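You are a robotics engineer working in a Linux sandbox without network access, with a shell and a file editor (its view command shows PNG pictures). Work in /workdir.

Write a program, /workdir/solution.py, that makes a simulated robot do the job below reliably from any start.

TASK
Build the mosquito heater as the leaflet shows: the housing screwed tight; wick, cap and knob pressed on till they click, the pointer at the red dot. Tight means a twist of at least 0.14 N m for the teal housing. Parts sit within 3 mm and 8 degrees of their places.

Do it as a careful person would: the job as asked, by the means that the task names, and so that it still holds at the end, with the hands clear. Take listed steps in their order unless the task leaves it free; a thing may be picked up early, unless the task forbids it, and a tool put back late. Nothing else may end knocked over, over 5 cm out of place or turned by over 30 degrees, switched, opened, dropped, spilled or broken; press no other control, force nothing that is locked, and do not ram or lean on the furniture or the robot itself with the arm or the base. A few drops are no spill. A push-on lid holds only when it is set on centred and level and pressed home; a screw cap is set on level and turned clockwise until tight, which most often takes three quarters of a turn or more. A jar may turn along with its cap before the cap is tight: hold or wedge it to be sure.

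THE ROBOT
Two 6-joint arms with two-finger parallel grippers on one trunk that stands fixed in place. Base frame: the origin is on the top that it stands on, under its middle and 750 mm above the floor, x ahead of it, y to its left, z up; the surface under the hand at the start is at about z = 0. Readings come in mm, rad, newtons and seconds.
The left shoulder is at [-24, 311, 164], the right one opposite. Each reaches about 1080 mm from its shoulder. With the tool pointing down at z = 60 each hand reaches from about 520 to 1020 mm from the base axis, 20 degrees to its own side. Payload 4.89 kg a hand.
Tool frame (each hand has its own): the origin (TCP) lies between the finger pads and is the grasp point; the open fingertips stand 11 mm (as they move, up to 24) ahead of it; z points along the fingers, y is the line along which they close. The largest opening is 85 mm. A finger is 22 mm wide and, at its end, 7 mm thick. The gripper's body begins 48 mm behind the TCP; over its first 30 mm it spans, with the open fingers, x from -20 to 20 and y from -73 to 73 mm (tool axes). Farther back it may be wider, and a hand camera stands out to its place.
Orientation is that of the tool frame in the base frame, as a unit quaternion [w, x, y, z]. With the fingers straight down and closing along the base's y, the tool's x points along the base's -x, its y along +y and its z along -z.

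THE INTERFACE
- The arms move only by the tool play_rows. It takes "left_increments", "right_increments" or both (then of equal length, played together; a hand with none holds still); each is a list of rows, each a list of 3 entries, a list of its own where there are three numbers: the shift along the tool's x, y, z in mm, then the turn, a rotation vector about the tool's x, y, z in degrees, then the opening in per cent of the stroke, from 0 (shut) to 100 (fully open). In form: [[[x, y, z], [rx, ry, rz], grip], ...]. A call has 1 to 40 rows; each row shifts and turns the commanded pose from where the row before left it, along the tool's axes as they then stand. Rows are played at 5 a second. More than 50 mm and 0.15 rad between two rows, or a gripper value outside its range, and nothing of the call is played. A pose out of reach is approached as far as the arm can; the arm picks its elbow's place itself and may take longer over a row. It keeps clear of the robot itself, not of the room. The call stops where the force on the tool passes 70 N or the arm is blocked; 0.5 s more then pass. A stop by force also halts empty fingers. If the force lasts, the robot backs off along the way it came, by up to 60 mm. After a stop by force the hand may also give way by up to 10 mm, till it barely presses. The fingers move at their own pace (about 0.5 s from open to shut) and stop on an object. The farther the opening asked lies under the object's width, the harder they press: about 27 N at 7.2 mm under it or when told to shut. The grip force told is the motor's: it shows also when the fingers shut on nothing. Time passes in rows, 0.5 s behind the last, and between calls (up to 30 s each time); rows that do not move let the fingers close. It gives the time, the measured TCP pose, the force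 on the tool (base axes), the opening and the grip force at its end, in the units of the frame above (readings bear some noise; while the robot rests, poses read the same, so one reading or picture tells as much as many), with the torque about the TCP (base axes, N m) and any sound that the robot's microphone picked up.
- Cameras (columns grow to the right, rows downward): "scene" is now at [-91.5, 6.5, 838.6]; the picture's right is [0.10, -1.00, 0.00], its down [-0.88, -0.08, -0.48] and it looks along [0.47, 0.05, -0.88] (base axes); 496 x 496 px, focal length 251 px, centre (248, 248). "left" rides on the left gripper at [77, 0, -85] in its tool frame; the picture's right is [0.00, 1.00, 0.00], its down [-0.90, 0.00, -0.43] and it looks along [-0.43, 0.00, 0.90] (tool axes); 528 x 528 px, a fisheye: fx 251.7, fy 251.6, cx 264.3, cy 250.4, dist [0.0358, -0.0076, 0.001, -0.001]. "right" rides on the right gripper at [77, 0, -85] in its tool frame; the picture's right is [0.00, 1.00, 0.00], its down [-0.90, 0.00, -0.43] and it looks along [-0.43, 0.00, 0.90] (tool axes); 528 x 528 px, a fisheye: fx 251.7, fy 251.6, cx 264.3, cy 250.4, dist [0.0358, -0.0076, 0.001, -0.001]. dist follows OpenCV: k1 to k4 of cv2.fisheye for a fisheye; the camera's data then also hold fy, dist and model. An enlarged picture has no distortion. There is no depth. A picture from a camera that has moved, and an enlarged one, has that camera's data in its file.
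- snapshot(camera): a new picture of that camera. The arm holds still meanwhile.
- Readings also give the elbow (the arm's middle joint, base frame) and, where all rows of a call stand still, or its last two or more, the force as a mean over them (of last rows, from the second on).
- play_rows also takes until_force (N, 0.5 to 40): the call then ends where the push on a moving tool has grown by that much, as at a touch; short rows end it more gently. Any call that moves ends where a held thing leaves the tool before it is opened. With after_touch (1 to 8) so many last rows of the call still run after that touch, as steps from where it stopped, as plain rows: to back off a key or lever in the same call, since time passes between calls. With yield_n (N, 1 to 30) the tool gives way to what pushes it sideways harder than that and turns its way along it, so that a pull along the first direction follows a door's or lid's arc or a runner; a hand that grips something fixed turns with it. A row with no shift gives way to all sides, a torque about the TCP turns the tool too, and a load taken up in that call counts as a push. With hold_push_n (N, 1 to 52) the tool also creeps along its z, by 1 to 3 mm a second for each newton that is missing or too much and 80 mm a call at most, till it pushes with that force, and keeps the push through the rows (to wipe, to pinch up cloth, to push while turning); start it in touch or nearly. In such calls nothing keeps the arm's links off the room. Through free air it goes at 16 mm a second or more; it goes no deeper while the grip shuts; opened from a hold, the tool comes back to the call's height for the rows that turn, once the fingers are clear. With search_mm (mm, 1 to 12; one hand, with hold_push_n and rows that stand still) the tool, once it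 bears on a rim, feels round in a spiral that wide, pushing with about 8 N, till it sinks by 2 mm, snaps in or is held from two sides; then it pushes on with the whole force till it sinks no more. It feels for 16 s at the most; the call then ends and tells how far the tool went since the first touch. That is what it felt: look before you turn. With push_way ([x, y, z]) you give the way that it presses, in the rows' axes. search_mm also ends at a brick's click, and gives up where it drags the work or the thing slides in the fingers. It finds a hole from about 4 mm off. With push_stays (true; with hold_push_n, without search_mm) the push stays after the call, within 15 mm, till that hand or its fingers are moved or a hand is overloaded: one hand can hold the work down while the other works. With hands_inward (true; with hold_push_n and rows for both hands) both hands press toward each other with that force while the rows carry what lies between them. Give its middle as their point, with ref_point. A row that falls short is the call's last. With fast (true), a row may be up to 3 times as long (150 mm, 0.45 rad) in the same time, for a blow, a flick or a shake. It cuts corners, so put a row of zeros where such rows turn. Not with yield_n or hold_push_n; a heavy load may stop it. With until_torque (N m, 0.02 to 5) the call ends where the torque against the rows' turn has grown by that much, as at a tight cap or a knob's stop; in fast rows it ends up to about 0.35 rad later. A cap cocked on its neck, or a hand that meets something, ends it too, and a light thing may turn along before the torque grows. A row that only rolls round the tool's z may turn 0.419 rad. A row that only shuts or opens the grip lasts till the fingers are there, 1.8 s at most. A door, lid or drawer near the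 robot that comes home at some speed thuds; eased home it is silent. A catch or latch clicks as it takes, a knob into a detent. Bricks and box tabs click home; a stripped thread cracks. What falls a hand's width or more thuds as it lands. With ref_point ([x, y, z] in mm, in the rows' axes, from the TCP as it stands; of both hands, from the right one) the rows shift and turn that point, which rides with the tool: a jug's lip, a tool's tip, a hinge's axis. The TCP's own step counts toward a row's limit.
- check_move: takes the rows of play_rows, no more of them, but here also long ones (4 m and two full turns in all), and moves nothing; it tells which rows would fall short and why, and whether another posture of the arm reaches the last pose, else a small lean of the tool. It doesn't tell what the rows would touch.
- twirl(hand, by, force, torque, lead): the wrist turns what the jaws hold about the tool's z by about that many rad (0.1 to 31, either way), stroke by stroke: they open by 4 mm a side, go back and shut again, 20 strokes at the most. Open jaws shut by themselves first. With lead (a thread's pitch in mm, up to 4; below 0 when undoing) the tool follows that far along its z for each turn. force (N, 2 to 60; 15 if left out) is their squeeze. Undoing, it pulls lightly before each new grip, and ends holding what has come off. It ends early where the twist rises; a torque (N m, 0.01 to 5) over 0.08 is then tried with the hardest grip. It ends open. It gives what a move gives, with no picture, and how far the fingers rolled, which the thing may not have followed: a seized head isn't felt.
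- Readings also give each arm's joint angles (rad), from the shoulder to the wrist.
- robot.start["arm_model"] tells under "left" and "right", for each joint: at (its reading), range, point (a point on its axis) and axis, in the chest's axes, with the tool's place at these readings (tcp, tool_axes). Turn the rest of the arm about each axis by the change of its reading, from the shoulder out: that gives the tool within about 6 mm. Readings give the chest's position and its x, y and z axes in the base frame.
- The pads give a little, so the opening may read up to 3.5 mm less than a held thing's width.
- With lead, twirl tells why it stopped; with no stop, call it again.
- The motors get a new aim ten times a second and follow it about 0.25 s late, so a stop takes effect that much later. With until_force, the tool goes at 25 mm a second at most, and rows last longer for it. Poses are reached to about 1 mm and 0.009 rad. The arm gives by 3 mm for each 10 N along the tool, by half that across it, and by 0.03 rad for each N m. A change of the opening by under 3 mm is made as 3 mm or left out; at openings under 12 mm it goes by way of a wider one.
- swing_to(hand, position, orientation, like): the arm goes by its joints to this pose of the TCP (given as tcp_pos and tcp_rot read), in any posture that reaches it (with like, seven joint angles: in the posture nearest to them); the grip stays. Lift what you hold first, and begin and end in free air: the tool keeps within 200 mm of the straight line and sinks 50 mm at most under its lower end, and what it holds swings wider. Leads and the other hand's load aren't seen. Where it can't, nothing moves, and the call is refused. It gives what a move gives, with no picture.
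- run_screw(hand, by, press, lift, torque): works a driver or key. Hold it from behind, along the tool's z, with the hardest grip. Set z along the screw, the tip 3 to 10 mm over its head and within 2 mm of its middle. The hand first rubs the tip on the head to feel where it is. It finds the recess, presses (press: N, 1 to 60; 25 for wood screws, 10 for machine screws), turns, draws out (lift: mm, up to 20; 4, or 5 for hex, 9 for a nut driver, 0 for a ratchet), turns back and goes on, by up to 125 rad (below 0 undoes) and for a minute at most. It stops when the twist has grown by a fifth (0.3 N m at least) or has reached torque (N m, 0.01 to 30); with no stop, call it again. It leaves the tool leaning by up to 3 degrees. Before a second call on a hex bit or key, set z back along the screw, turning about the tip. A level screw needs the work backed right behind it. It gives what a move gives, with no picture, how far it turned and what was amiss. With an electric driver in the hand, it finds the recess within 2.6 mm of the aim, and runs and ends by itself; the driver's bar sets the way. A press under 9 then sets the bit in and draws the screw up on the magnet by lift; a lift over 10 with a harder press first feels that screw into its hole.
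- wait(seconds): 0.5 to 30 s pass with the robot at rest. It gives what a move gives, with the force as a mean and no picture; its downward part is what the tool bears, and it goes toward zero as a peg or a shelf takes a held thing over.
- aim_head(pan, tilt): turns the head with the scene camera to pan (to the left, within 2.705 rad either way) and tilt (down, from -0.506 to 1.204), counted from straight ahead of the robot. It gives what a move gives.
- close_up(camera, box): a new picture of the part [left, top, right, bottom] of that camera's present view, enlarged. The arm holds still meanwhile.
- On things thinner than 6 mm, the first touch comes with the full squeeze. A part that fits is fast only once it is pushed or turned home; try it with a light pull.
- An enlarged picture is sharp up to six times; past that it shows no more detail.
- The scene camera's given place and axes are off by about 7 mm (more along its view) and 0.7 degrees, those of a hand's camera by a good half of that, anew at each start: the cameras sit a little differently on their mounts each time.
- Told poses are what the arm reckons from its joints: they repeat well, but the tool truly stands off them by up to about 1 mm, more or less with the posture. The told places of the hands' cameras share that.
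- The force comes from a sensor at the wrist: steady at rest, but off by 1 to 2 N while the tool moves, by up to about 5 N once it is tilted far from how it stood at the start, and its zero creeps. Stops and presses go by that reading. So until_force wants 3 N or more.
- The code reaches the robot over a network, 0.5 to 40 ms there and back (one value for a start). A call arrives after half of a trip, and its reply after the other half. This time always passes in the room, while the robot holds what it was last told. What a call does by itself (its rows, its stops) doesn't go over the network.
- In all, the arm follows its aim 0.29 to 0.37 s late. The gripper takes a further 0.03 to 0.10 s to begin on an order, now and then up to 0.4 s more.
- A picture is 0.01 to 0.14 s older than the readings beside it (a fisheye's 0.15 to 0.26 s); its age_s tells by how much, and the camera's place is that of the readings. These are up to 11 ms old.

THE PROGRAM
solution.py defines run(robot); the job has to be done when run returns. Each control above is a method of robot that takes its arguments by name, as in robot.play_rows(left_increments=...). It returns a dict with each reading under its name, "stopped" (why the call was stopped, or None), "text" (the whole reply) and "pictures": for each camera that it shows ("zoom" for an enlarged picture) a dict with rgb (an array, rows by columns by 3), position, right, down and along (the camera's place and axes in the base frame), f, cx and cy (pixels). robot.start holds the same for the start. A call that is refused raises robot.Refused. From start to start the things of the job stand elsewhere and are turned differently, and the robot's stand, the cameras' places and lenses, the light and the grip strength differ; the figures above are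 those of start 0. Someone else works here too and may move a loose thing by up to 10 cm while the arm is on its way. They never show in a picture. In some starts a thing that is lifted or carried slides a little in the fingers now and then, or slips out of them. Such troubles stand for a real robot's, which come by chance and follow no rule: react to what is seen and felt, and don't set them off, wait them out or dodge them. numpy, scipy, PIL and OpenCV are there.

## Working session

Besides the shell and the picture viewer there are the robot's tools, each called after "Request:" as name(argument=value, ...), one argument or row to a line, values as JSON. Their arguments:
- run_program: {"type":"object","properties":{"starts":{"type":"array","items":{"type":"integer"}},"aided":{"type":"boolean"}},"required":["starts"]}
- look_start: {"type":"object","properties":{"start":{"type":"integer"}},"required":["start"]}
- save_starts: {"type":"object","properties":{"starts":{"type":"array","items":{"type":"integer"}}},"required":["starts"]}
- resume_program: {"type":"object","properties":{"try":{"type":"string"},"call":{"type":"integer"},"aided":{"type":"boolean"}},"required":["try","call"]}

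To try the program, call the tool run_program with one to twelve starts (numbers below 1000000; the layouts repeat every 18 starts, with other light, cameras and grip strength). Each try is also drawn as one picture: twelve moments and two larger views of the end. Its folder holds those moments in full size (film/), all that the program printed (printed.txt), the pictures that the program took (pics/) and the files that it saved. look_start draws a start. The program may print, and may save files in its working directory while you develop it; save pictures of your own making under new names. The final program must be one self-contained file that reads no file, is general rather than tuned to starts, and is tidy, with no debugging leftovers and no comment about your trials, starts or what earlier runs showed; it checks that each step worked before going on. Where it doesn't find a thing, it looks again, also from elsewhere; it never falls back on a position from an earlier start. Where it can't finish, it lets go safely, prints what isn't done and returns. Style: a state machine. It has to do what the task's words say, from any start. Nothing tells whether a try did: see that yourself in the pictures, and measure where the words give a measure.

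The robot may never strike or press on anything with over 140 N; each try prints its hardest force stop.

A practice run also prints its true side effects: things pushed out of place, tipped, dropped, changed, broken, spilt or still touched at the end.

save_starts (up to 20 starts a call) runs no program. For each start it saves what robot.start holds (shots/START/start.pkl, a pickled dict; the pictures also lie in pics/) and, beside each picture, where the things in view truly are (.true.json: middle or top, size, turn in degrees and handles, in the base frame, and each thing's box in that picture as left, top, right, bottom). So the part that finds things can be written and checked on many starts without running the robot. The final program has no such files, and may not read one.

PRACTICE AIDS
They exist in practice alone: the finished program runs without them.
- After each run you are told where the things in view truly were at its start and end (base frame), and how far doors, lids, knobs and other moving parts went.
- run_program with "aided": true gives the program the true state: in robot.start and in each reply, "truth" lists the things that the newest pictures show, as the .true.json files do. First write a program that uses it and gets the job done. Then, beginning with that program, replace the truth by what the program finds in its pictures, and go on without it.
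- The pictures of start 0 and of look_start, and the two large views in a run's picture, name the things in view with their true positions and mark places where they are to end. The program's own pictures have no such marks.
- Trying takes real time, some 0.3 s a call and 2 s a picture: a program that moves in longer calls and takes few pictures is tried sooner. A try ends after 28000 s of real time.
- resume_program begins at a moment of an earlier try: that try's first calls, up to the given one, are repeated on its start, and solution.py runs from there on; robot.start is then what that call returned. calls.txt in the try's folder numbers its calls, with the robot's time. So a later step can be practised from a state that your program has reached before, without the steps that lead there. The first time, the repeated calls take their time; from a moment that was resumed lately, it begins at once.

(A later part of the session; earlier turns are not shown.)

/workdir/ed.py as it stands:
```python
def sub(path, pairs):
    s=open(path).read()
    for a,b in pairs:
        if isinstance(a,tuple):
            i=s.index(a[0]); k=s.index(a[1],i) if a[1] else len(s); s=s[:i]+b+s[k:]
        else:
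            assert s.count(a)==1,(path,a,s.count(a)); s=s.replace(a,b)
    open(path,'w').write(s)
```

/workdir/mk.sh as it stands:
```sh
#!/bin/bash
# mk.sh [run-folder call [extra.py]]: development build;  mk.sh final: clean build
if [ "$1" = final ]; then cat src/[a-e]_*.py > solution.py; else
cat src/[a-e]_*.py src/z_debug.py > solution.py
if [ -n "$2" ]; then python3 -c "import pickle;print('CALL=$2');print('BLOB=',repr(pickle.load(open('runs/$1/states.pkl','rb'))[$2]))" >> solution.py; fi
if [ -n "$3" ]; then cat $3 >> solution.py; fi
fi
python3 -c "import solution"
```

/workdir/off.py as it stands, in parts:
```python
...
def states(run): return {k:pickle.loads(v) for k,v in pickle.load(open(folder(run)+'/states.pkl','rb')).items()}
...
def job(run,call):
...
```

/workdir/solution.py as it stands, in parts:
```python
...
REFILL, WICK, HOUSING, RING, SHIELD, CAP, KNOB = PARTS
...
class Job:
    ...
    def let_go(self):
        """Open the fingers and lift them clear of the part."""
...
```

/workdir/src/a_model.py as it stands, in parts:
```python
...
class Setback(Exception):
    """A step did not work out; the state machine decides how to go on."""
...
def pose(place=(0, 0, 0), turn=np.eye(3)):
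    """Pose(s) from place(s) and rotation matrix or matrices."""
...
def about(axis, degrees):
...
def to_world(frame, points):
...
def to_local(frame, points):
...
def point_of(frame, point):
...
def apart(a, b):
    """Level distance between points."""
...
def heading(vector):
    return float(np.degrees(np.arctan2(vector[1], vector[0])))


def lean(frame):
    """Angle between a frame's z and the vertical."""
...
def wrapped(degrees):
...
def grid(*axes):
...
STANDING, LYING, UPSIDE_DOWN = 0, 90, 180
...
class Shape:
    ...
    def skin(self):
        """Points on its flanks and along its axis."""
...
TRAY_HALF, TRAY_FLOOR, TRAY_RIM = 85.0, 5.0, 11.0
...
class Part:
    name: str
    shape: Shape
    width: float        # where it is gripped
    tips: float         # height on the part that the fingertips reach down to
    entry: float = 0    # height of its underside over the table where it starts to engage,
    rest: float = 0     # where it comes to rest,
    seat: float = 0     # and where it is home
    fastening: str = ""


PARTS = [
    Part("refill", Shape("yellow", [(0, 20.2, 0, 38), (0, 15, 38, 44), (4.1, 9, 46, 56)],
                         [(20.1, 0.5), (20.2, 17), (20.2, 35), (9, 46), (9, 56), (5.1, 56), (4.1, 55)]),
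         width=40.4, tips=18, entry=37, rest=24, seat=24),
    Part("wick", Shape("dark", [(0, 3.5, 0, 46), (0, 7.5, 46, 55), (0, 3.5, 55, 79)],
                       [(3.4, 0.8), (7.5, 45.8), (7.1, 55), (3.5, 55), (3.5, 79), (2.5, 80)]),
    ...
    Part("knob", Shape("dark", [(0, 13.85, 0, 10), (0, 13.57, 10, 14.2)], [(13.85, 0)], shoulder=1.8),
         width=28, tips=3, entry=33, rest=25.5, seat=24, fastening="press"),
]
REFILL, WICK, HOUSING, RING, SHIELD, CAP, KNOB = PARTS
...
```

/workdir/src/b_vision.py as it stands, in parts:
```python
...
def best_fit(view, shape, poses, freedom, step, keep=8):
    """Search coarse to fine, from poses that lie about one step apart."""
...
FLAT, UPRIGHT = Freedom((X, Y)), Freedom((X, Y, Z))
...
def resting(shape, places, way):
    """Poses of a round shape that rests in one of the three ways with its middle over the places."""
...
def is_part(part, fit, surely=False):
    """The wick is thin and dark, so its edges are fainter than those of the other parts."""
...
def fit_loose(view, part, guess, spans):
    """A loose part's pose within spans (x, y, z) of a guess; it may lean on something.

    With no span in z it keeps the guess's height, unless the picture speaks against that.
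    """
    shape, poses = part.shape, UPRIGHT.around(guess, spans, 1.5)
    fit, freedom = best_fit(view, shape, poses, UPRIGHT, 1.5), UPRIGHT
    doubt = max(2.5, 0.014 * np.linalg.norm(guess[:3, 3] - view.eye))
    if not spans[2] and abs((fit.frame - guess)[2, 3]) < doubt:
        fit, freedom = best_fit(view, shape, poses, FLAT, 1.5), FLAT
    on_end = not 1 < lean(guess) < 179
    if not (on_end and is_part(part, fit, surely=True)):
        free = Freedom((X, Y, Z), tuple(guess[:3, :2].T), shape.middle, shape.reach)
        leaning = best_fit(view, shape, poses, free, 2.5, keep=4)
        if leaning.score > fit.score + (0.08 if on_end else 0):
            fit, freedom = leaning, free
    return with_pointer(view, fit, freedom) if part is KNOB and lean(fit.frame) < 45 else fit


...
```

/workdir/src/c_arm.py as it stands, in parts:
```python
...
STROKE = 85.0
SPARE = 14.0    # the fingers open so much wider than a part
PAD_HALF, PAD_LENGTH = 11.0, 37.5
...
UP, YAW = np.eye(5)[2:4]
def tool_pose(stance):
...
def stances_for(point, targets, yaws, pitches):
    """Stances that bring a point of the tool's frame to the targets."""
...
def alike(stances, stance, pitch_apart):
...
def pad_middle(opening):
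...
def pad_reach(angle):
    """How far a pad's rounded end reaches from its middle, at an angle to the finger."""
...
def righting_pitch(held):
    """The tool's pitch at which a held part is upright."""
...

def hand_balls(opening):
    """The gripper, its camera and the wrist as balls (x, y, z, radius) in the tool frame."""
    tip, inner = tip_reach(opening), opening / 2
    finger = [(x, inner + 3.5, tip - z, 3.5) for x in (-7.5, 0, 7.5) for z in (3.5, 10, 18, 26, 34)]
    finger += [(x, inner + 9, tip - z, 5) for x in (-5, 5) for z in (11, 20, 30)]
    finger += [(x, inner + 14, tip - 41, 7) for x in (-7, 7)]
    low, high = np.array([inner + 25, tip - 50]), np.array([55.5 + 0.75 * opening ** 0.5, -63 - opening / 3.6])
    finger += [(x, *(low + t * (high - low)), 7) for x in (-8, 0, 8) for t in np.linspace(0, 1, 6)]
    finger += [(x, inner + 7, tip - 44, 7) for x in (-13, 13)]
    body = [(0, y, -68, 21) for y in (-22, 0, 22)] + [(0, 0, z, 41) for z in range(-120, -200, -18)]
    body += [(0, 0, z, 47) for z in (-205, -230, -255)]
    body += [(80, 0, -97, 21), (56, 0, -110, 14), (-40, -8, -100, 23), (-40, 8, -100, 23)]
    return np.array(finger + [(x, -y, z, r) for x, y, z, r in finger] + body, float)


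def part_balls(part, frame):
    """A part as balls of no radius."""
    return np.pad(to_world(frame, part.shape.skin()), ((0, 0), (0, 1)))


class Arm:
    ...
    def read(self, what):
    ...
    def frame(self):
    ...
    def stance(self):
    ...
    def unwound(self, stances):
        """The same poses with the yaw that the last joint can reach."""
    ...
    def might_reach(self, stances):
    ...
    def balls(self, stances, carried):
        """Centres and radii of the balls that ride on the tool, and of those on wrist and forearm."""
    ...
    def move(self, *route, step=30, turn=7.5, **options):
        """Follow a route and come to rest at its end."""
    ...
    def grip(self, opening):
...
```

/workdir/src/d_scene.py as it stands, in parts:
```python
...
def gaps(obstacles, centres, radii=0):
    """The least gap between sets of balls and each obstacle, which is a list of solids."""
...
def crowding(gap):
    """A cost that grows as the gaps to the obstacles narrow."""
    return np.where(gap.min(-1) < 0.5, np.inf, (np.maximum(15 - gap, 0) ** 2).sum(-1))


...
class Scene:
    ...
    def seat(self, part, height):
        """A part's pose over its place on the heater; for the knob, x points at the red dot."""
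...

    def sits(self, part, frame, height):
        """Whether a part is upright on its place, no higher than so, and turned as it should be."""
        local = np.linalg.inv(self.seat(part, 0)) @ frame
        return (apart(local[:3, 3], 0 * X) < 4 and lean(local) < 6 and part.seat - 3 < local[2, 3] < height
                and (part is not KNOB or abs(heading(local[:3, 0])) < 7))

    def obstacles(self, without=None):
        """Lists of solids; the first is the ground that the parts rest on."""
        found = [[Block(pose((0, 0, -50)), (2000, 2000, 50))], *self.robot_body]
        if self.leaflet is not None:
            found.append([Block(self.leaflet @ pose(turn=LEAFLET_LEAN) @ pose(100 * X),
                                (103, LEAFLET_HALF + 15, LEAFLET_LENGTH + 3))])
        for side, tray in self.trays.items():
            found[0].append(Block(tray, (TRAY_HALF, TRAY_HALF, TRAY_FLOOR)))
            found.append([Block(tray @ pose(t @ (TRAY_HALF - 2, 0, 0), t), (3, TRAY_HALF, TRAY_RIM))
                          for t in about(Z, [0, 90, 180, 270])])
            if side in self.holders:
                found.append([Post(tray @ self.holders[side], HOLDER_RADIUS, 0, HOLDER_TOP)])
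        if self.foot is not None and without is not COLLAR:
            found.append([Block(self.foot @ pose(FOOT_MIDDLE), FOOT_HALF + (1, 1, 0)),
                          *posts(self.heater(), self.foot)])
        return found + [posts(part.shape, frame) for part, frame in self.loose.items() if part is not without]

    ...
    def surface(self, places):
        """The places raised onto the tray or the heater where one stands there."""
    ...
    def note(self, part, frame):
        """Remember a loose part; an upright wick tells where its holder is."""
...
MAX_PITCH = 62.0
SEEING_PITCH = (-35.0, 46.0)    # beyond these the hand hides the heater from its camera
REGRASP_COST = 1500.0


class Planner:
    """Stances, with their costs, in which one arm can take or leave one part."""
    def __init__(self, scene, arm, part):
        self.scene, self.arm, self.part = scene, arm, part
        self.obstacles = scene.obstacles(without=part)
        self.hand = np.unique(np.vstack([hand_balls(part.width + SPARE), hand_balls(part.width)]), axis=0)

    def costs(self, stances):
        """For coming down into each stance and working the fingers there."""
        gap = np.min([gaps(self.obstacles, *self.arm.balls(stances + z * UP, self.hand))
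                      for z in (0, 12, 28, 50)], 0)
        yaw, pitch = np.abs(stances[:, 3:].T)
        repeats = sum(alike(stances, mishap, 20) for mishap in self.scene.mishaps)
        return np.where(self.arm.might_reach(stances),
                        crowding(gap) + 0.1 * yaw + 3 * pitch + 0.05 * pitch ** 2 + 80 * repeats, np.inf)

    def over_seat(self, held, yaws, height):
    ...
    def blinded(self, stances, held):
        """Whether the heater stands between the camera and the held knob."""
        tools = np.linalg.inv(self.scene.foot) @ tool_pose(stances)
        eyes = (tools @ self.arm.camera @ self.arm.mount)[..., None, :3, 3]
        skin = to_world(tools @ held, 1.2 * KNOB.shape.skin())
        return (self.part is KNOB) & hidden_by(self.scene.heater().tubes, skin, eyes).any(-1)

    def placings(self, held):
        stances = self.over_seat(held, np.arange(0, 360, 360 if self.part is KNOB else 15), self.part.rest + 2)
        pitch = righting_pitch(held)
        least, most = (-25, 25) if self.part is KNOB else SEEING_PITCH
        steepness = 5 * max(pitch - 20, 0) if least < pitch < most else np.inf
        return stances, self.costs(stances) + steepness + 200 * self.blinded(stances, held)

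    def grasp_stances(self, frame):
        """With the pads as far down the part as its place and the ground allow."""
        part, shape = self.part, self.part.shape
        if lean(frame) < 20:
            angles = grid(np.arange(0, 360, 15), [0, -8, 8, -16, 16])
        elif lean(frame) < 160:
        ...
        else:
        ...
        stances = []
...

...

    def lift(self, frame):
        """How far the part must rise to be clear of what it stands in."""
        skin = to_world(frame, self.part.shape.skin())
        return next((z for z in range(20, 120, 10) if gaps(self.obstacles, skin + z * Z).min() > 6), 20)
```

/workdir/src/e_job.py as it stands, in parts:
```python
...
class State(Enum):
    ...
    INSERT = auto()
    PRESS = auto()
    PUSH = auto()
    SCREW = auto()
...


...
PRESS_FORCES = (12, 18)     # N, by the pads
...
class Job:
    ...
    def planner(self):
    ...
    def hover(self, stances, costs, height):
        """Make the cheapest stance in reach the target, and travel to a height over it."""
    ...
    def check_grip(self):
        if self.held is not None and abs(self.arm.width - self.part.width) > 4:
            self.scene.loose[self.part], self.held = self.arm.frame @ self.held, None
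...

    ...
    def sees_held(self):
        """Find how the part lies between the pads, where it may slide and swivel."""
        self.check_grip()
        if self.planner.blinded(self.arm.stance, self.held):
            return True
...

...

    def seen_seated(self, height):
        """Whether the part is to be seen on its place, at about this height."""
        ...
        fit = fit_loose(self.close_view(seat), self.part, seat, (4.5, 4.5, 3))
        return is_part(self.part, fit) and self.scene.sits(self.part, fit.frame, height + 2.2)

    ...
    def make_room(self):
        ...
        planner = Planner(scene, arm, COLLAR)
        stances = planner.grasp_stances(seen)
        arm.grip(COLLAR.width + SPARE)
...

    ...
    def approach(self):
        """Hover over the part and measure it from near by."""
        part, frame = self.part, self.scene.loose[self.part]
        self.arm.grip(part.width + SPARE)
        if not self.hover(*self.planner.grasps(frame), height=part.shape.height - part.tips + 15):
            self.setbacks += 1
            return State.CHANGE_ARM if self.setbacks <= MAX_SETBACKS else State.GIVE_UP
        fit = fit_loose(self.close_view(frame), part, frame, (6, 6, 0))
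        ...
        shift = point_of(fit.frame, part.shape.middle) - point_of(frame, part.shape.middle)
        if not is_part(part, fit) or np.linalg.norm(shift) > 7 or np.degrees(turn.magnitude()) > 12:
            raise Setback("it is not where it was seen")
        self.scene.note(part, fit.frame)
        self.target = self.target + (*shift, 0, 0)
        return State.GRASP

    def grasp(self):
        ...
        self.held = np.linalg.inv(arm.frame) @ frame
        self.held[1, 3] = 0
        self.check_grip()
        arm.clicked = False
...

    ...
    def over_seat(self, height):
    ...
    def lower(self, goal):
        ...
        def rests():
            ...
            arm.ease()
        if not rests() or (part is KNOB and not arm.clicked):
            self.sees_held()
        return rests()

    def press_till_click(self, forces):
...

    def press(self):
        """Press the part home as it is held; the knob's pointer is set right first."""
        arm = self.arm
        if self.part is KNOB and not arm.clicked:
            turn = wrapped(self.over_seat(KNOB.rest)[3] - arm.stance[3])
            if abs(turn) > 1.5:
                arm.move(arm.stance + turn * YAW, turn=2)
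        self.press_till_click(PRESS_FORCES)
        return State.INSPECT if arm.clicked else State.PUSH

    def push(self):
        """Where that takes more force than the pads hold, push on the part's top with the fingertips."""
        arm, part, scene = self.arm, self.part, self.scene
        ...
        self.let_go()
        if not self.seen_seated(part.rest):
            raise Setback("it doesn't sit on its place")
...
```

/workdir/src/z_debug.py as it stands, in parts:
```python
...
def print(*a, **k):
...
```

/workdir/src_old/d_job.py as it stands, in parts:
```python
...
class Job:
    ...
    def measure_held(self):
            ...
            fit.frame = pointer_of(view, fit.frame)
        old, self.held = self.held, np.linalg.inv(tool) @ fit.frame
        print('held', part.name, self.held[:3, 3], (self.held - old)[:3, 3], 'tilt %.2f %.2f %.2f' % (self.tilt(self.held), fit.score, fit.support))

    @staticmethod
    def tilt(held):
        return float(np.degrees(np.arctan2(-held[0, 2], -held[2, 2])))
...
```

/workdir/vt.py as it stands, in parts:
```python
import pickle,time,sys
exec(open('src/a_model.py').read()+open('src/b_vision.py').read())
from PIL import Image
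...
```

```bash
cd /workdir && cp -r src src_v1 && python3 - <<'E'
from ed import sub
sub('src/b_vision.py',[("""    if not spans[2] and abs((fit.frame - guess)[2, 3]) < doubt:
        fit, freedom = best_fit(view, shape, poses, FLAT, 1.5), FLAT
""","""    if not spans[2]:
        level = best_fit(view, shape, poses, FLAT, 1.5)
        if abs((fit.frame - guess)[2, 3]) < doubt or fit.score < level.score + 0.03:
            fit, freedom = level, FLAT
""")])
sub('src/a_model.py',[("""entry=33, rest=25.5, seat=24, fastening="press")""","""entry=33, rest=25.5, seat=24, fastening="point")"""),
("""    fastening: str = ""
""","""    fastening: str = ""     # the state that follows once it rests there
"""),
("""    return float(np.degrees(np.arctan2(vector[1], vector[0])))""","""    return np.degrees(np.arctan2(vector[..., 1], vector[..., 0]))""")])
sub('src/c_arm.py',[("""def hand_balls(opening):""",'''def by_ends(held):
    """Whether a part is held with its axis from pad to pad."""
    return abs(held[1, 2]) > 0.7


def width_held(part, held):
    return part.shape.height if by_ends(held) else part.width


def hand_balls(opening):'''),
("""def part_balls(part, frame):""",'''def working_hand(width, spare=SPARE):
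    """The hand's balls both open round a part and shut on it."""
    return np.unique(np.vstack([hand_balls(min(width + spare, STROKE)), hand_balls(width)]), axis=0)


def part_balls(part, frame):''')])
s=open('src/d_scene.py').read()
a=s.index("    def grasp_stances(self, frame):"); b=s.index("    def lift(self, frame):")
s=s[:a]+'''    def grasp_stance(self, frame, width, yaw, pitch, pad, aside=0, ground_gap=2):
        """The stance with the pads at a point, or over it where the ground is in the way."""
        lowest = to_world(frame, self.skin)[:, 2].min() + ground_gap + pad_reach(pitch)
        pad = pad + max(lowest - pad[2], 0) * Z + about(Z, yaw) @ (aside * X)
        return stances_for(pad_middle(width), pad, yaw, pitch)

    def deepest_hold(self, frame, yaw, pitch):
        """The point for the pads that is as far down the part as its place on the heater allows."""
        slant = righting_pitch(np.linalg.inv(tool_pose((0, 0, 0, yaw, pitch))) @ frame)
        depth = self.part.tips + pad_reach(slant)
        return point_of(frame, (self.part.shape.height - depth if abs(slant) > 110 else depth) * Z)

    def firm_grasps(self, frame):
        if lean(frame) < 20:
            angles = grid(np.arange(0, 360, 15), [0, -8, 8, -16, 16])
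        elif lean(frame) < 160:
            angles = grid(heading(frame[:3, 2]) + np.array([0, 180]), np.arange(-60, 61, 7.5))
        else:
            angles = grid(np.arange(0, 360, 15), [0, -32, 32, -45, 45])
        return self.arm.unwound(np.array([
            self.grasp_stance(frame, self.part.width, *angle, self.deepest_hold(frame, *angle))
            for angle in angles]))

    def shallow_grasps(self, frame):
        """With the fingertips or a corner of the pads, anywhere along the part."""
        width, tubes = self.part.width, self.part.shape.tubes
        if 20 < lean(frame) < 160:
            points = [point_of(frame, z * Z) for _, outer, low, high in tubes if abs(2 * outer - width) < 1
                      for z in np.linspace(low, high, 4)
                      if not any(tube[1] > outer + 1 and tube[2] - 14 < z < tube[3] + 14 for tube in tubes)]
            holds = [(*angle, point, 0, np.clip(width / 2 - 3, 2, 8)) for point in points
                     for angle in grid(heading(frame[:3, 2]) + np.array([0, 180]), ANY_PITCH)]
        else:
            holds = [(*angle, self.deepest_hold(frame, *angle), aside, 8)
                     for *angle, aside in grid(np.arange(0, 360, 10), ANY_PITCH, ASIDE)]
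        return self.arm.unwound(np.array([self.grasp_stance(frame, width, *hold) for hold in holds]))

    def end_grasps(self, frame):
        """With a pad on each end of a lying part."""
        shape = self.part.shape
        holds = [(*angle, point_of(frame, shape.middle) - (shape.radius - 4) * tool_pose((0, 0, 0, *angle))[:3, 2],
                  aside) for *angle, aside in grid(heading(frame[:3, 2]) + np.array([90, 270]), ANY_PITCH, ASIDE)]
        return self.arm.unwound(np.array([self.grasp_stance(frame, shape.height, *hold) for hold in holds]))

    def grasps(self, frame, makeshifts):
        """Kinds of grasp as (opening, stances, costs), the cheapest first.

        The makeshifts get a part out of a tight spot. The costs include what is
        needed after the grasp: a placing, or setting down and turning over.
        """
        part, placings, set_downs, plans = self.part, {}, {}, []
        kinds = [(self.firm_grasps(frame), part.width, SPARE, 0)]
        if makeshifts:
            kinds.append((self.shallow_grasps(frame), part.width, SPARE / 2, MAKESHIFT_COST))
        if makeshifts and abs(lean(frame) - LYING) < 12:
            kinds.append((self.end_grasps(frame), part.shape.height, SPARE / 2, 2 * MAKESHIFT_COST))
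        for stances, width, spare, handicap in kinds:
            costs = self.costs(stances, working_hand(width, spare)) + handicap
            for i in np.flatnonzero(np.isfinite(costs)):
                held = np.linalg.inv(tool_pose(stances[i])) @ frame
                slant = None if by_ends(held) else round(righting_pitch(held) / 4)
                hold = slant, to_local(held, pad_middle(width))[2] // 4, part is KNOB and stances[i, 3]
                if hold not in placings:
                    placings[hold] = self.placings(held)[1].min()
                if np.isinf(placings[hold]) and slant not in set_downs:
                    set_downs[slant] = REGRASP_COST + self.set_downs(held)[1].min(initial=3 * REGRASP_COST)
                costs[i] += min(placings[hold], set_downs.get(slant, np.inf))
            if np.isfinite(costs).any():
                plans.append((width + spare, stances, costs))
        return sorted(plans, key=lambda plan: plan[2].min())

    def set_downs(self, held):
        """Stances that leave the part just over a free spot of a tray, as near upright as can be."""
        part, shape, slant = self.part, self.part.shape, righting_pitch(held)
        span = np.linspace(-1, 1, 5) * (TRAY_HALF - shape.reach - 20)
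        spots = np.concatenate([to_world(tray, grid(span, span, [0])) for tray in self.scene.trays.values()])
        spots = spots[apart(spots, self.arm.base) > 300]
        load, hand = part_balls(part, held), working_hand(width_held(part, held))
        options = [(np.zeros((0, 5)), [])]
        for way in (LYING,) if part is WICK or by_ends(held) else shape.ways:
            pitch = 0 if by_ends(held) else slant - np.copysign(way, slant)
            if abs(pitch) > MAX_PITCH:
                continue
            yaws = np.arange(0, 360, 30)
            stances = self.arm.unwound(stances_for(point_of(held, shape.middle), np.repeat(spots, len(yaws), 0),
                                                   np.tile(yaws, len(spots)), pitch))
            centres, radii = self.arm.balls(stances[:1], np.vstack([load, hand]))
            stances += (TRAY_FLOOR + 3 - (centres[..., 2] - radii).min()) * UP
            frames = tool_pose(stances) @ held
            costs = (self.costs(stances, hand) + REGRASP_COST * way / 90
                     + crowding(gaps(self.obstacles[1:], to_world(frames, self.skin)) / 2))
            if way == LYING:
                pads = point_of(frames, (part.tips + PAD_HALF) * Z)
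                pads[:, 2] = TRAY_FLOOR + max(shape.radius, 22)
                next_grasps = stances_for(pad_middle(part.width), pads, heading(-frames[:, :3, 2]), -48)
                costs += np.minimum(self.costs(self.arm.unwound(next_grasps)), REGRASP_COST)
            options.append((stances, costs))
        return tuple(np.concatenate(column) for column in zip(*options))

'''+s[b:]
open('src/d_scene.py','w').write(s)
sub('src/d_scene.py',[("""        self.obstacles = scene.obstacles(without=part)
        self.hand = np.unique(np.vstack([hand_balls(part.width + SPARE), hand_balls(part.width)]), axis=0)

    def costs(self, stances):
        \"\"\"For coming down into each stance and working the fingers there.\"\"\"
        gap = np.min([gaps(self.obstacles, *self.arm.balls(stances + z * UP, self.hand))
                      for z in (0, 12, 28, 50)], 0)
""","""        self.obstacles = scene.obstacles(without=part)
        self.hand, self.skin = working_hand(part.width), part.shape.skin()

    def costs(self, stances, hand=None):
        \"\"\"For coming down into each stance and working the fingers there.\"\"\"
        hand = self.hand if hand is None else hand
        gap = np.min([gaps(self.obstacles, *self.arm.balls(stances + z * UP, hand)) for z in (0, 12, 28, 50)], 0)
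"""),
("        skin = to_world(frame, self.part.shape.skin())\n","        skin = to_world(frame, self.skin)\n"),
("1.2 * KNOB.shape.skin())","1.2 * self.skin)"),
("REGRASP_COST = 1500.0\n","ANY_PITCH, ASIDE = np.arange(-45, 46, 15), (0, -6, 6)\nMAKESHIFT_COST, REGRASP_COST = 300.0, 1500.0\n"),
("if least < pitch < most else np.inf","if least < pitch < most and not by_ends(held) else np.inf"),
("""    return np.where(gap.min(-1) < 0.5, np.inf, (np.maximum(15 - gap, 0) ** 2).sum(-1))""",
 """    costs = np.maximum(15 - gap, 0) ** 2 + 200 * np.maximum(2 - gap, 0)
    return np.where(gap.min(-1) < 0.5, np.inf, costs.sum(-1))"""),
("""    def sits(self, part, frame, height):
        \"\"\"Whether a part is upright on its place, no higher than so, and turned as it should be.\"\"\"
""","""    def sits(self, part, frame, height, turn=7):
        \"\"\"Whether a part is upright on its place, no higher than so; the knob also turned by no more than so.\"\"\"
"""),
("part.seat - 3 < local[2, 3] < height","part.seat - 8 < local[2, 3] < height"),
("abs(heading(local[:3, 0])) < 7)","abs(heading(local[:3, 0])) < turn)"),
])
sub('src/e_job.py',[
("    PRESS = auto()\n","    POINT = auto()\n    PRESS = auto()\n"),
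("abs(self.arm.width - self.part.width) > 4","abs(self.arm.width - width_held(self.part, self.held)) > 4"),
("""        if self.planner.blinded(self.arm.stance, self.held):""","""        if by_ends(self.held) or self.planner.blinded(self.arm.stance, self.held):"""),
("def seen_seated(self, height):","def seen_seated(self, height, turn=7):"),
("self.scene.sits(self.part, fit.frame, height + 2.2)","self.scene.sits(self.part, fit.frame, height + 2.2, turn)"),
("planner.grasp_stances(seen)","planner.firm_grasps(seen)"),
("""        self.arm.grip(part.width + SPARE)
        if not self.hover(*self.planner.grasps(frame), height=part.shape.height - part.tips + 15):
            self.setbacks += 1
""","""        for opening, stances, costs in self.planner.grasps(frame, makeshifts=self.setbacks > 0):
            self.arm.grip(opening)
            if self.hover(stances, costs, height=part.shape.height - part.tips + 15):
                break
        else:
            self.setbacks += 1
"""),
("""        if not is_part(part, fit) or np.linalg.norm(shift) > 7 or np.degrees(turn.magnitude()) > 12:
            raise Setback("it is not where it was seen")
        self.scene.note(part, fit.frame)
        self.target = self.target + (*shift, 0, 0)
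        return State.GRASP
""","""        if is_part(part, fit) and np.linalg.norm(shift) < 7 and np.degrees(turn.magnitude()) < 12:
            self.scene.note(part, fit.frame)
            self.target = self.target + (*shift, 0, 0)
        elif self.scene.repeats(self.arm.stance) < 2:
            raise Setback("it is not where it was seen")
        return State.GRASP
"""),
('''        """Hover over the part and measure it from near by."""
''','''        """Hover over the part and measure it from near by. If that keeps failing, the lookout's view counts."""
'''),
("        self.held[1, 3] = 0\n","        self.held[1, 3] -= point_of(self.held, part.shape.middle)[1]\n"),
("""        if not rests() or (part is KNOB and not arm.clicked):
            self.sees_held()
        return rests()
""","""        held = self.held
        if not rests() and self.sees_held() and not rests():
            self.held = held    # half hidden in the heater, it is not seen well enough to go by
        return rests()
"""),
('''    def press(self):
        """Press the part home as it is held; the knob's pointer is set right first."""
        arm = self.arm
        if self.part is KNOB and not arm.clicked:
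            turn = wrapped(self.over_seat(KNOB.rest)[3] - arm.stance[3])
            if abs(turn) > 1.5:
                arm.move(arm.stance + turn * YAW, turn=2)
        self.press_till_click(PRESS_FORCES)
        return State.INSPECT if arm.clicked else State.PUSH
''','''    def point(self):
        """Turn the knob's pointer to the red dot. Pressed by the pads, its fluted side would turn it again."""
        arm = self.arm
        if arm.clicked:
            return State.INSPECT
        self.sees_held()
        turn = wrapped(self.over_seat(KNOB.rest)[3] - arm.stance[3])
        if 1.5 < abs(turn) < 20:
            arm.move(arm.stance + turn * YAW, turn=2)
        return State.PUSH

    def press(self):
        """Press the part home as it is held."""
        self.press_till_click(PRESS_FORCES)
        return State.INSPECT if self.arm.clicked else State.PUSH
'''),
('''        """Where that takes more force than the pads hold, push on the part's top with the fingertips."""''',
 '''        """Let go, see that the part sits right, and push it home with the fingertips on its top."""'''),
("        if not self.seen_seated(part.rest):","        if not self.seen_seated(part.rest, turn=4):"),
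])
E
./mk.sh; grep -n "point" src/e_job.py | grep -v point_of | head -40; grep -h -A9 '^PUSH' runs/027*/log.txt | grep -e PUSH -e loose -e snap | cut -c1-120
```

```text
164:    def view(self, point, radius):
166:        view = self.arm.look(point, radius)
184:    def spot_foot(self, point, radius):
185:        view = self.view(point, min(radius, SIGHT))
186:        return view, find_foot(view, self.scene.heater(), point, radius, self.arm.calibrated)
189:        for point in self.lookouts(LOOKOUTS[0]):
190:            fit = self.spot_foot(point, 1.3 * SIGHT)[1]
238:    def candidates(self, view, point, part, way):
239:        """Poses around a point in which a part could rest and the picture shows its colour."""
241:        places = scene.open_places(point, SIGHT, step)
251:    def take_stock(self, view, point):
253:        scene, side = self.scene, np.sign(point[1])
255:            tray = find_tray(view, point)
258:        fits = {part: best_fit(view, part.shape, self.candidates(view, point, part, STANDING), FLAT, 2)
260:                and (part not in scene.loose or apart(scene.loose[part][:3, 3], point) < SIGHT)}
279:    def search(self, point):
280:        """The part's pose if it is to be seen around a point."""
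281:        part, view = self.part, self.view(point, SIGHT)
282:        self.note_parts(self.take_stock(view, point))
285:            poses = self.candidates(view, point, part, way)
333:        points = LOOKOUTS[1:, :3] * (1, 1, 0)
334:        self.note_parts([seen for point in points for seen in self.take_stock(self.view(point, SIGHT), point)])
369:        for point in self.lookouts(near):
370:            frame = self.search(point)
494:    def point(self):
495:        """Turn the knob's pointer to the red dot. Pressed by the pads, its fluted side would turn it again."""
PUSH knob left call 295 t 515 cpu 81
  v86 loose knob [136.84 -39.66  26.01] lean 0.0 hd 179.3/0.0 s 0.82/0.98
  #304 l [136.1, -38.9, 64.0] F [-2.3, 3.5, 15.1] Tz 0.0 w 0.0 20.9 18 heard: snap
  v87 loose knob [136.52 -39.75  24.33] lean 0.0 hd 179.3/0.0 s 0.81/1.00
PUSH knob left call 268 t 468 cpu 75
  v81 loose knob [129.73 -50.77  25.44] lean 0.0 hd 174.2/0.0 s 0.81/0.98
  #278 l [130.3, -49.7, 63.6] F [-2.3, 6.7, 25.3] Tz 0.0 w 0.0 17.8 26 heard: snap
  v82 loose knob [130.03 -50.62  24.16] lean 0.0 hd 174.0/0.0 s 0.80/0.99
PUSH knob left call 289 t 496 cpu 83
  v86 loose knob [140.13 -69.28  26.45] lean 0.0 hd 176.5/0.0 s 0.78/0.98
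  #298 l [139.1, -69.0, 64.0] F [-2.3, 4.9, 16.3] Tz 0.02 w 0.0 17.7 18 heard: snap
  v87 loose knob [139.67 -69.35  24.51] lean 0.0 hd 175.9/0.0 s 0.80/1.00
PUSH knob left call 269 t 462 cpu 75
  v81 loose knob [124.35 -26.82  26.2 ] lean 0.0 hd 169.8/0.0 s 0.75/0.99
  #278 l [123.5, -26.2, 64.4] F [-1.5, 3.9, 14.9] Tz -0.01 w 0.0 16.1 18 heard: snap
  v82 loose knob [124.12 -25.78  24.3 ] lean 0.0 hd 170.2/0.0 s 0.75/1.00
PUSH knob left call 299 t 521 cpu 89
  v87 loose knob [133.32 -44.91  25.65] lean 0.0 hd 178.7/0.0 s 0.81/0.99
  #308 l [133.0, -46.0, 63.9] F [-2.3, 4.4, 16.2] Tz 0.01 w 0.0 18.8 18 heard: snap
  v88 loose knob [133.19 -44.45  24.61] lean 0.0 hd 178.9/0.0 s 0.79/0.99
```

```bash
cd /workdir && python3 - <<'E'
from ed import sub
sub('src/d_scene.py',[("""    def obstacles(self, without=None):""",'''    def repeats(self, stances):
        """How often the work went wrong in about these stances."""
        return sum(alike(stances, mishap, 20) for mishap in self.mishaps)

    def obstacles(self, without=None):'''),
("""        repeats = sum(alike(stances, mishap, 20) for mishap in self.scene.mishaps)
        return np.where(self.arm.might_reach(stances),
                        crowding(gap) + 0.1 * yaw + 3 * pitch + 0.05 * pitch ** 2 + 80 * repeats, np.inf)
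""","""        costs = crowding(gap) + 0.1 * yaw + 3 * pitch + 0.05 * pitch ** 2 + 80 * self.scene.repeats(stances)
        return np.where(self.arm.might_reach(stances), costs, np.inf)
""")])
E
./mk.sh; cat > mc.py <<'E'
exec(open('off.py').read())
from multiprocessing import Pool
RUNS=[d[5:] for d in sorted(glob.glob('runs/027*')) if glob.glob(d+'/states.pkl')]
def setup(k,seed):
    r=np.random.default_rng(seed*10+k); run=RUNS[seed%len(RUNS)]; st=states(run)
    c=[c for c,d in st.items() if d['built']==k and d['state']=='APPROACH'][0]; j=job(run,c); part=PARTS[k]; sh=part.shape
    a,b=j.scene.loose[part][:3,3],j.scene.seat(part,0)[:3,3]; obs=j.scene.obstacles(without=part)[1:]
    while True:
        p=a+r.random()**.7*(b-a)+r.normal(0,22,3); way=LYING if part is WICK or r.random()<.4 else STANDING
        P=resting(sh,j.scene.surface(p[None]),way); f=P[r.integers(len(P))]
        if part is WICK: f=f@pose(46*Z,about(Y,-5))@pose(-46*Z)
        g=gaps(obs,to_world(f,sh.skin())+Z).min()
        if g>-1 and p[0]>-50 and (g<3 or r.random()<.4): return j,part,f,way,g
def one(arg):
    j,part,f,way,g=setup(*arg); t=time.process_time()
    res=[min([p[2].min() for arm in (j.arm,j.idle_arm) if f[1,3]*arm.side<130 for p in Planner(j.scene,arm,part).grasps(f,m)],default=np.inf) for m in (False,True)]
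    m=point_of(f,part.shape.middle)
    return (*res,time.process_time()-t,way,g,*m,*to_local(j.scene.foot,m)[:2],heading(f[:3,2]),arg[1])
if __name__=='__main__':
  np.set_printoptions(precision=0)
  with Pool(12) as P:
    for k in range(7):
        R=np.array(P.map(one,[(k,s) for s in range(96)]))
        print(PARTS[k].name,'firm %.2f any %.2f good %.2f tmax %.0f'%(np.isfinite(R[:,0]).mean(),np.isfinite(R[:,1]).mean(),(R[:,1]<5900).mean(),R[:,2].max()))
        print(R[R[:,1]>=5900][:9,1:])
E
nproc; OMP_NUM_THREADS=1 python3 mc.py
```

```text
2
Still running in the background as job /tmp/bash_jobs.1000/fb5b4c729ff6 (pid 6753).
```

```bash
cat /tmp/bash_jobs.1000/fb5b4c729ff6/stdout /tmp/bash_jobs.1000/fb5b4c729ff6/stderr; ps aux | grep mc.py | head -4
```

```text
2
```

```bash
cd /workdir; cat /tmp/bash_jobs.1000/fb5b4c729ff6/stdout; kill -INT 6763; sleep 3; cat /tmp/bash_jobs.1000/fb5b4c729ff6/stdout; kill -- -$(cat /tmp/bash_jobs.1000/fb5b4c729ff6/pid)
```

```text
2
2
refill firm 0.86 any 1.00 good 1.00 tmax 89
[]
wick firm 0.44 any 0.89 good 0.86 tmax 57
[[  inf    0.   90.   -0.   43.  187.   12. -165.  -92.  158.    2.]
 [  inf    0.   90.    2.   64.  158.   12. -141.  -64. -117.    3.]
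 [  inf    0.   90.    2.   63.  147.   12.  -89.  -85.  -84.   11.]
 [  inf    1.   90.   -1.  105.   83.    7.  -29.  -37.   77.   22.]
 [  inf    1.   90.    1.   13.   78.    7.  -70. -132.    7.   28.]
 [  inf    0.   90.    1.   93.   97.    7.  -71.  -43.  -91.   40.]
 [  inf    0.   90.   -1.   64.   38.    7.  -14.  -62.  -39.   41.]
 [  inf    1.   90.    3.  141.   89.    7.  -54.    6.  151.   45.]
 [  inf    1.   90.   -0.  105.   -6.   31.   30.  -21.   -6.   52.]]
housing firm 1.00 any 1.00 good 1.00 tmax 89
[]
ring firm 0.65 any 0.90 good 0.90 tmax 82
[[  inf    3.    0.    3.   81.  -36.    8.   56.  -45.    0.    8.]
 [  inf    3.    0.   -0.  115.   17.   32.   35.  -21.    0.   22.]
 [  inf    0.   90.   -1.  125.  -13.   35.   37.  -10. -117.   24.]
 [  inf    3.    0.    0.  107.   -4.   32.   29.  -28.    0.   25.]
 [  inf    1.   90.    8.   88.   29.   11.   28.  -51. -106.   32.]
 [  inf    3.    0.    2.   93.  -32.    8.   67.  -44.    0.   56.]
 [  inf    4.    0.    9.   88.  -26.    8.   30.  -51.    0.   70.]
 [  inf    4.    0.    4.   89.  -42.    8.   67.  -46.    0.   80.]
 [  inf    3.    0.   -1.  101.   51.    8.    5.  -41.    0.   87.]]
bash: kill: (-6753) - No such process
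```

```bash
cd /workdir && cat > tight.py <<'E'

# ---- practice hook: leave parts in tight spots
_carry = Job.carry
DONE = set(); PLAN = []
def _c2(j):
    part, arm, sc, sh = j.part, j.arm, j.scene, j.part.shape
    if not PLAN:
        r = np.random.default_rng(int(abs(arm.mount[0, 3]) * 1e4)); PLAN.extend([r, set(r.choice([0, 1, 1, 1, 3, 3, 4, 4, 5, 6, 6, 6], 5, replace=False))])
    r, k = PLAN[0], PARTS.index(part)
    if k in DONE or k not in PLAN[1]: return _carry(j)
    DONE.add(k); pl = j.planner; obs = pl.obstacles[1:]
    a, b = arm.frame[:3, 3], sc.seat(part, 0)[:3, 3]
    way = LYING if part is WICK or (r.random() < .5 and part is not CAP) else STANDING
    tries = 0
    for _ in range(4000):
        p = a + r.random() ** .7 * (b - a) + r.normal(0, 25, 3)
        P = resting(sh, sc.surface(p[None]), way); f = P[r.integers(len(P))]
        g = gaps(obs, to_world(f, sh.skin()) + Z).min()
        if not (0.5 < g < 5 and p[0] > 0): continue
        if pl.costs(pl.firm_grasps(f)).min() < 450: continue
        pitch = righting_pitch(j.held) - (62 if way else 0)
        yaws = np.array([heading(-f[:3, 2])]) if way else np.arange(0, 360, 15.)
        S = arm.unwound(stances_for(point_of(j.held, sh.middle), point_of(f, sh.middle), yaws, pitch))
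        for z in range(2, 42, 4):
            c = pl.costs(S + z * UP) + crowding(gaps(pl.obstacles, to_world(tool_pose(S + z * UP) @ j.held, sh.skin())))
            if np.isfinite(c).any(): break
        else: continue
        if np.isinf(pl.costs(pl.shallow_grasps(f), working_hand(part.width, 7)).min()) and (not way or np.isinf(pl.costs(pl.end_grasps(f), working_hand(sh.height, 7)).min())): continue
        tries += 1
        if j.hover(S + z * UP, c, 25):
            arm.move(j.target, step=3, until_force=4)
            print('DROP', part.name, way, point_of(f, sh.middle), 'from', z)
            arm.grip(part.width + 8); sc.loose[part] = f; j.let_go()
            raise Setback('left by the test hook')
        if tries > 6: break
    return _carry(j)
Job.carry = _c2
E
./mk.sh && cat tight.py >> solution.py && python3 -c "import solution"
```

```text
(no output)
```

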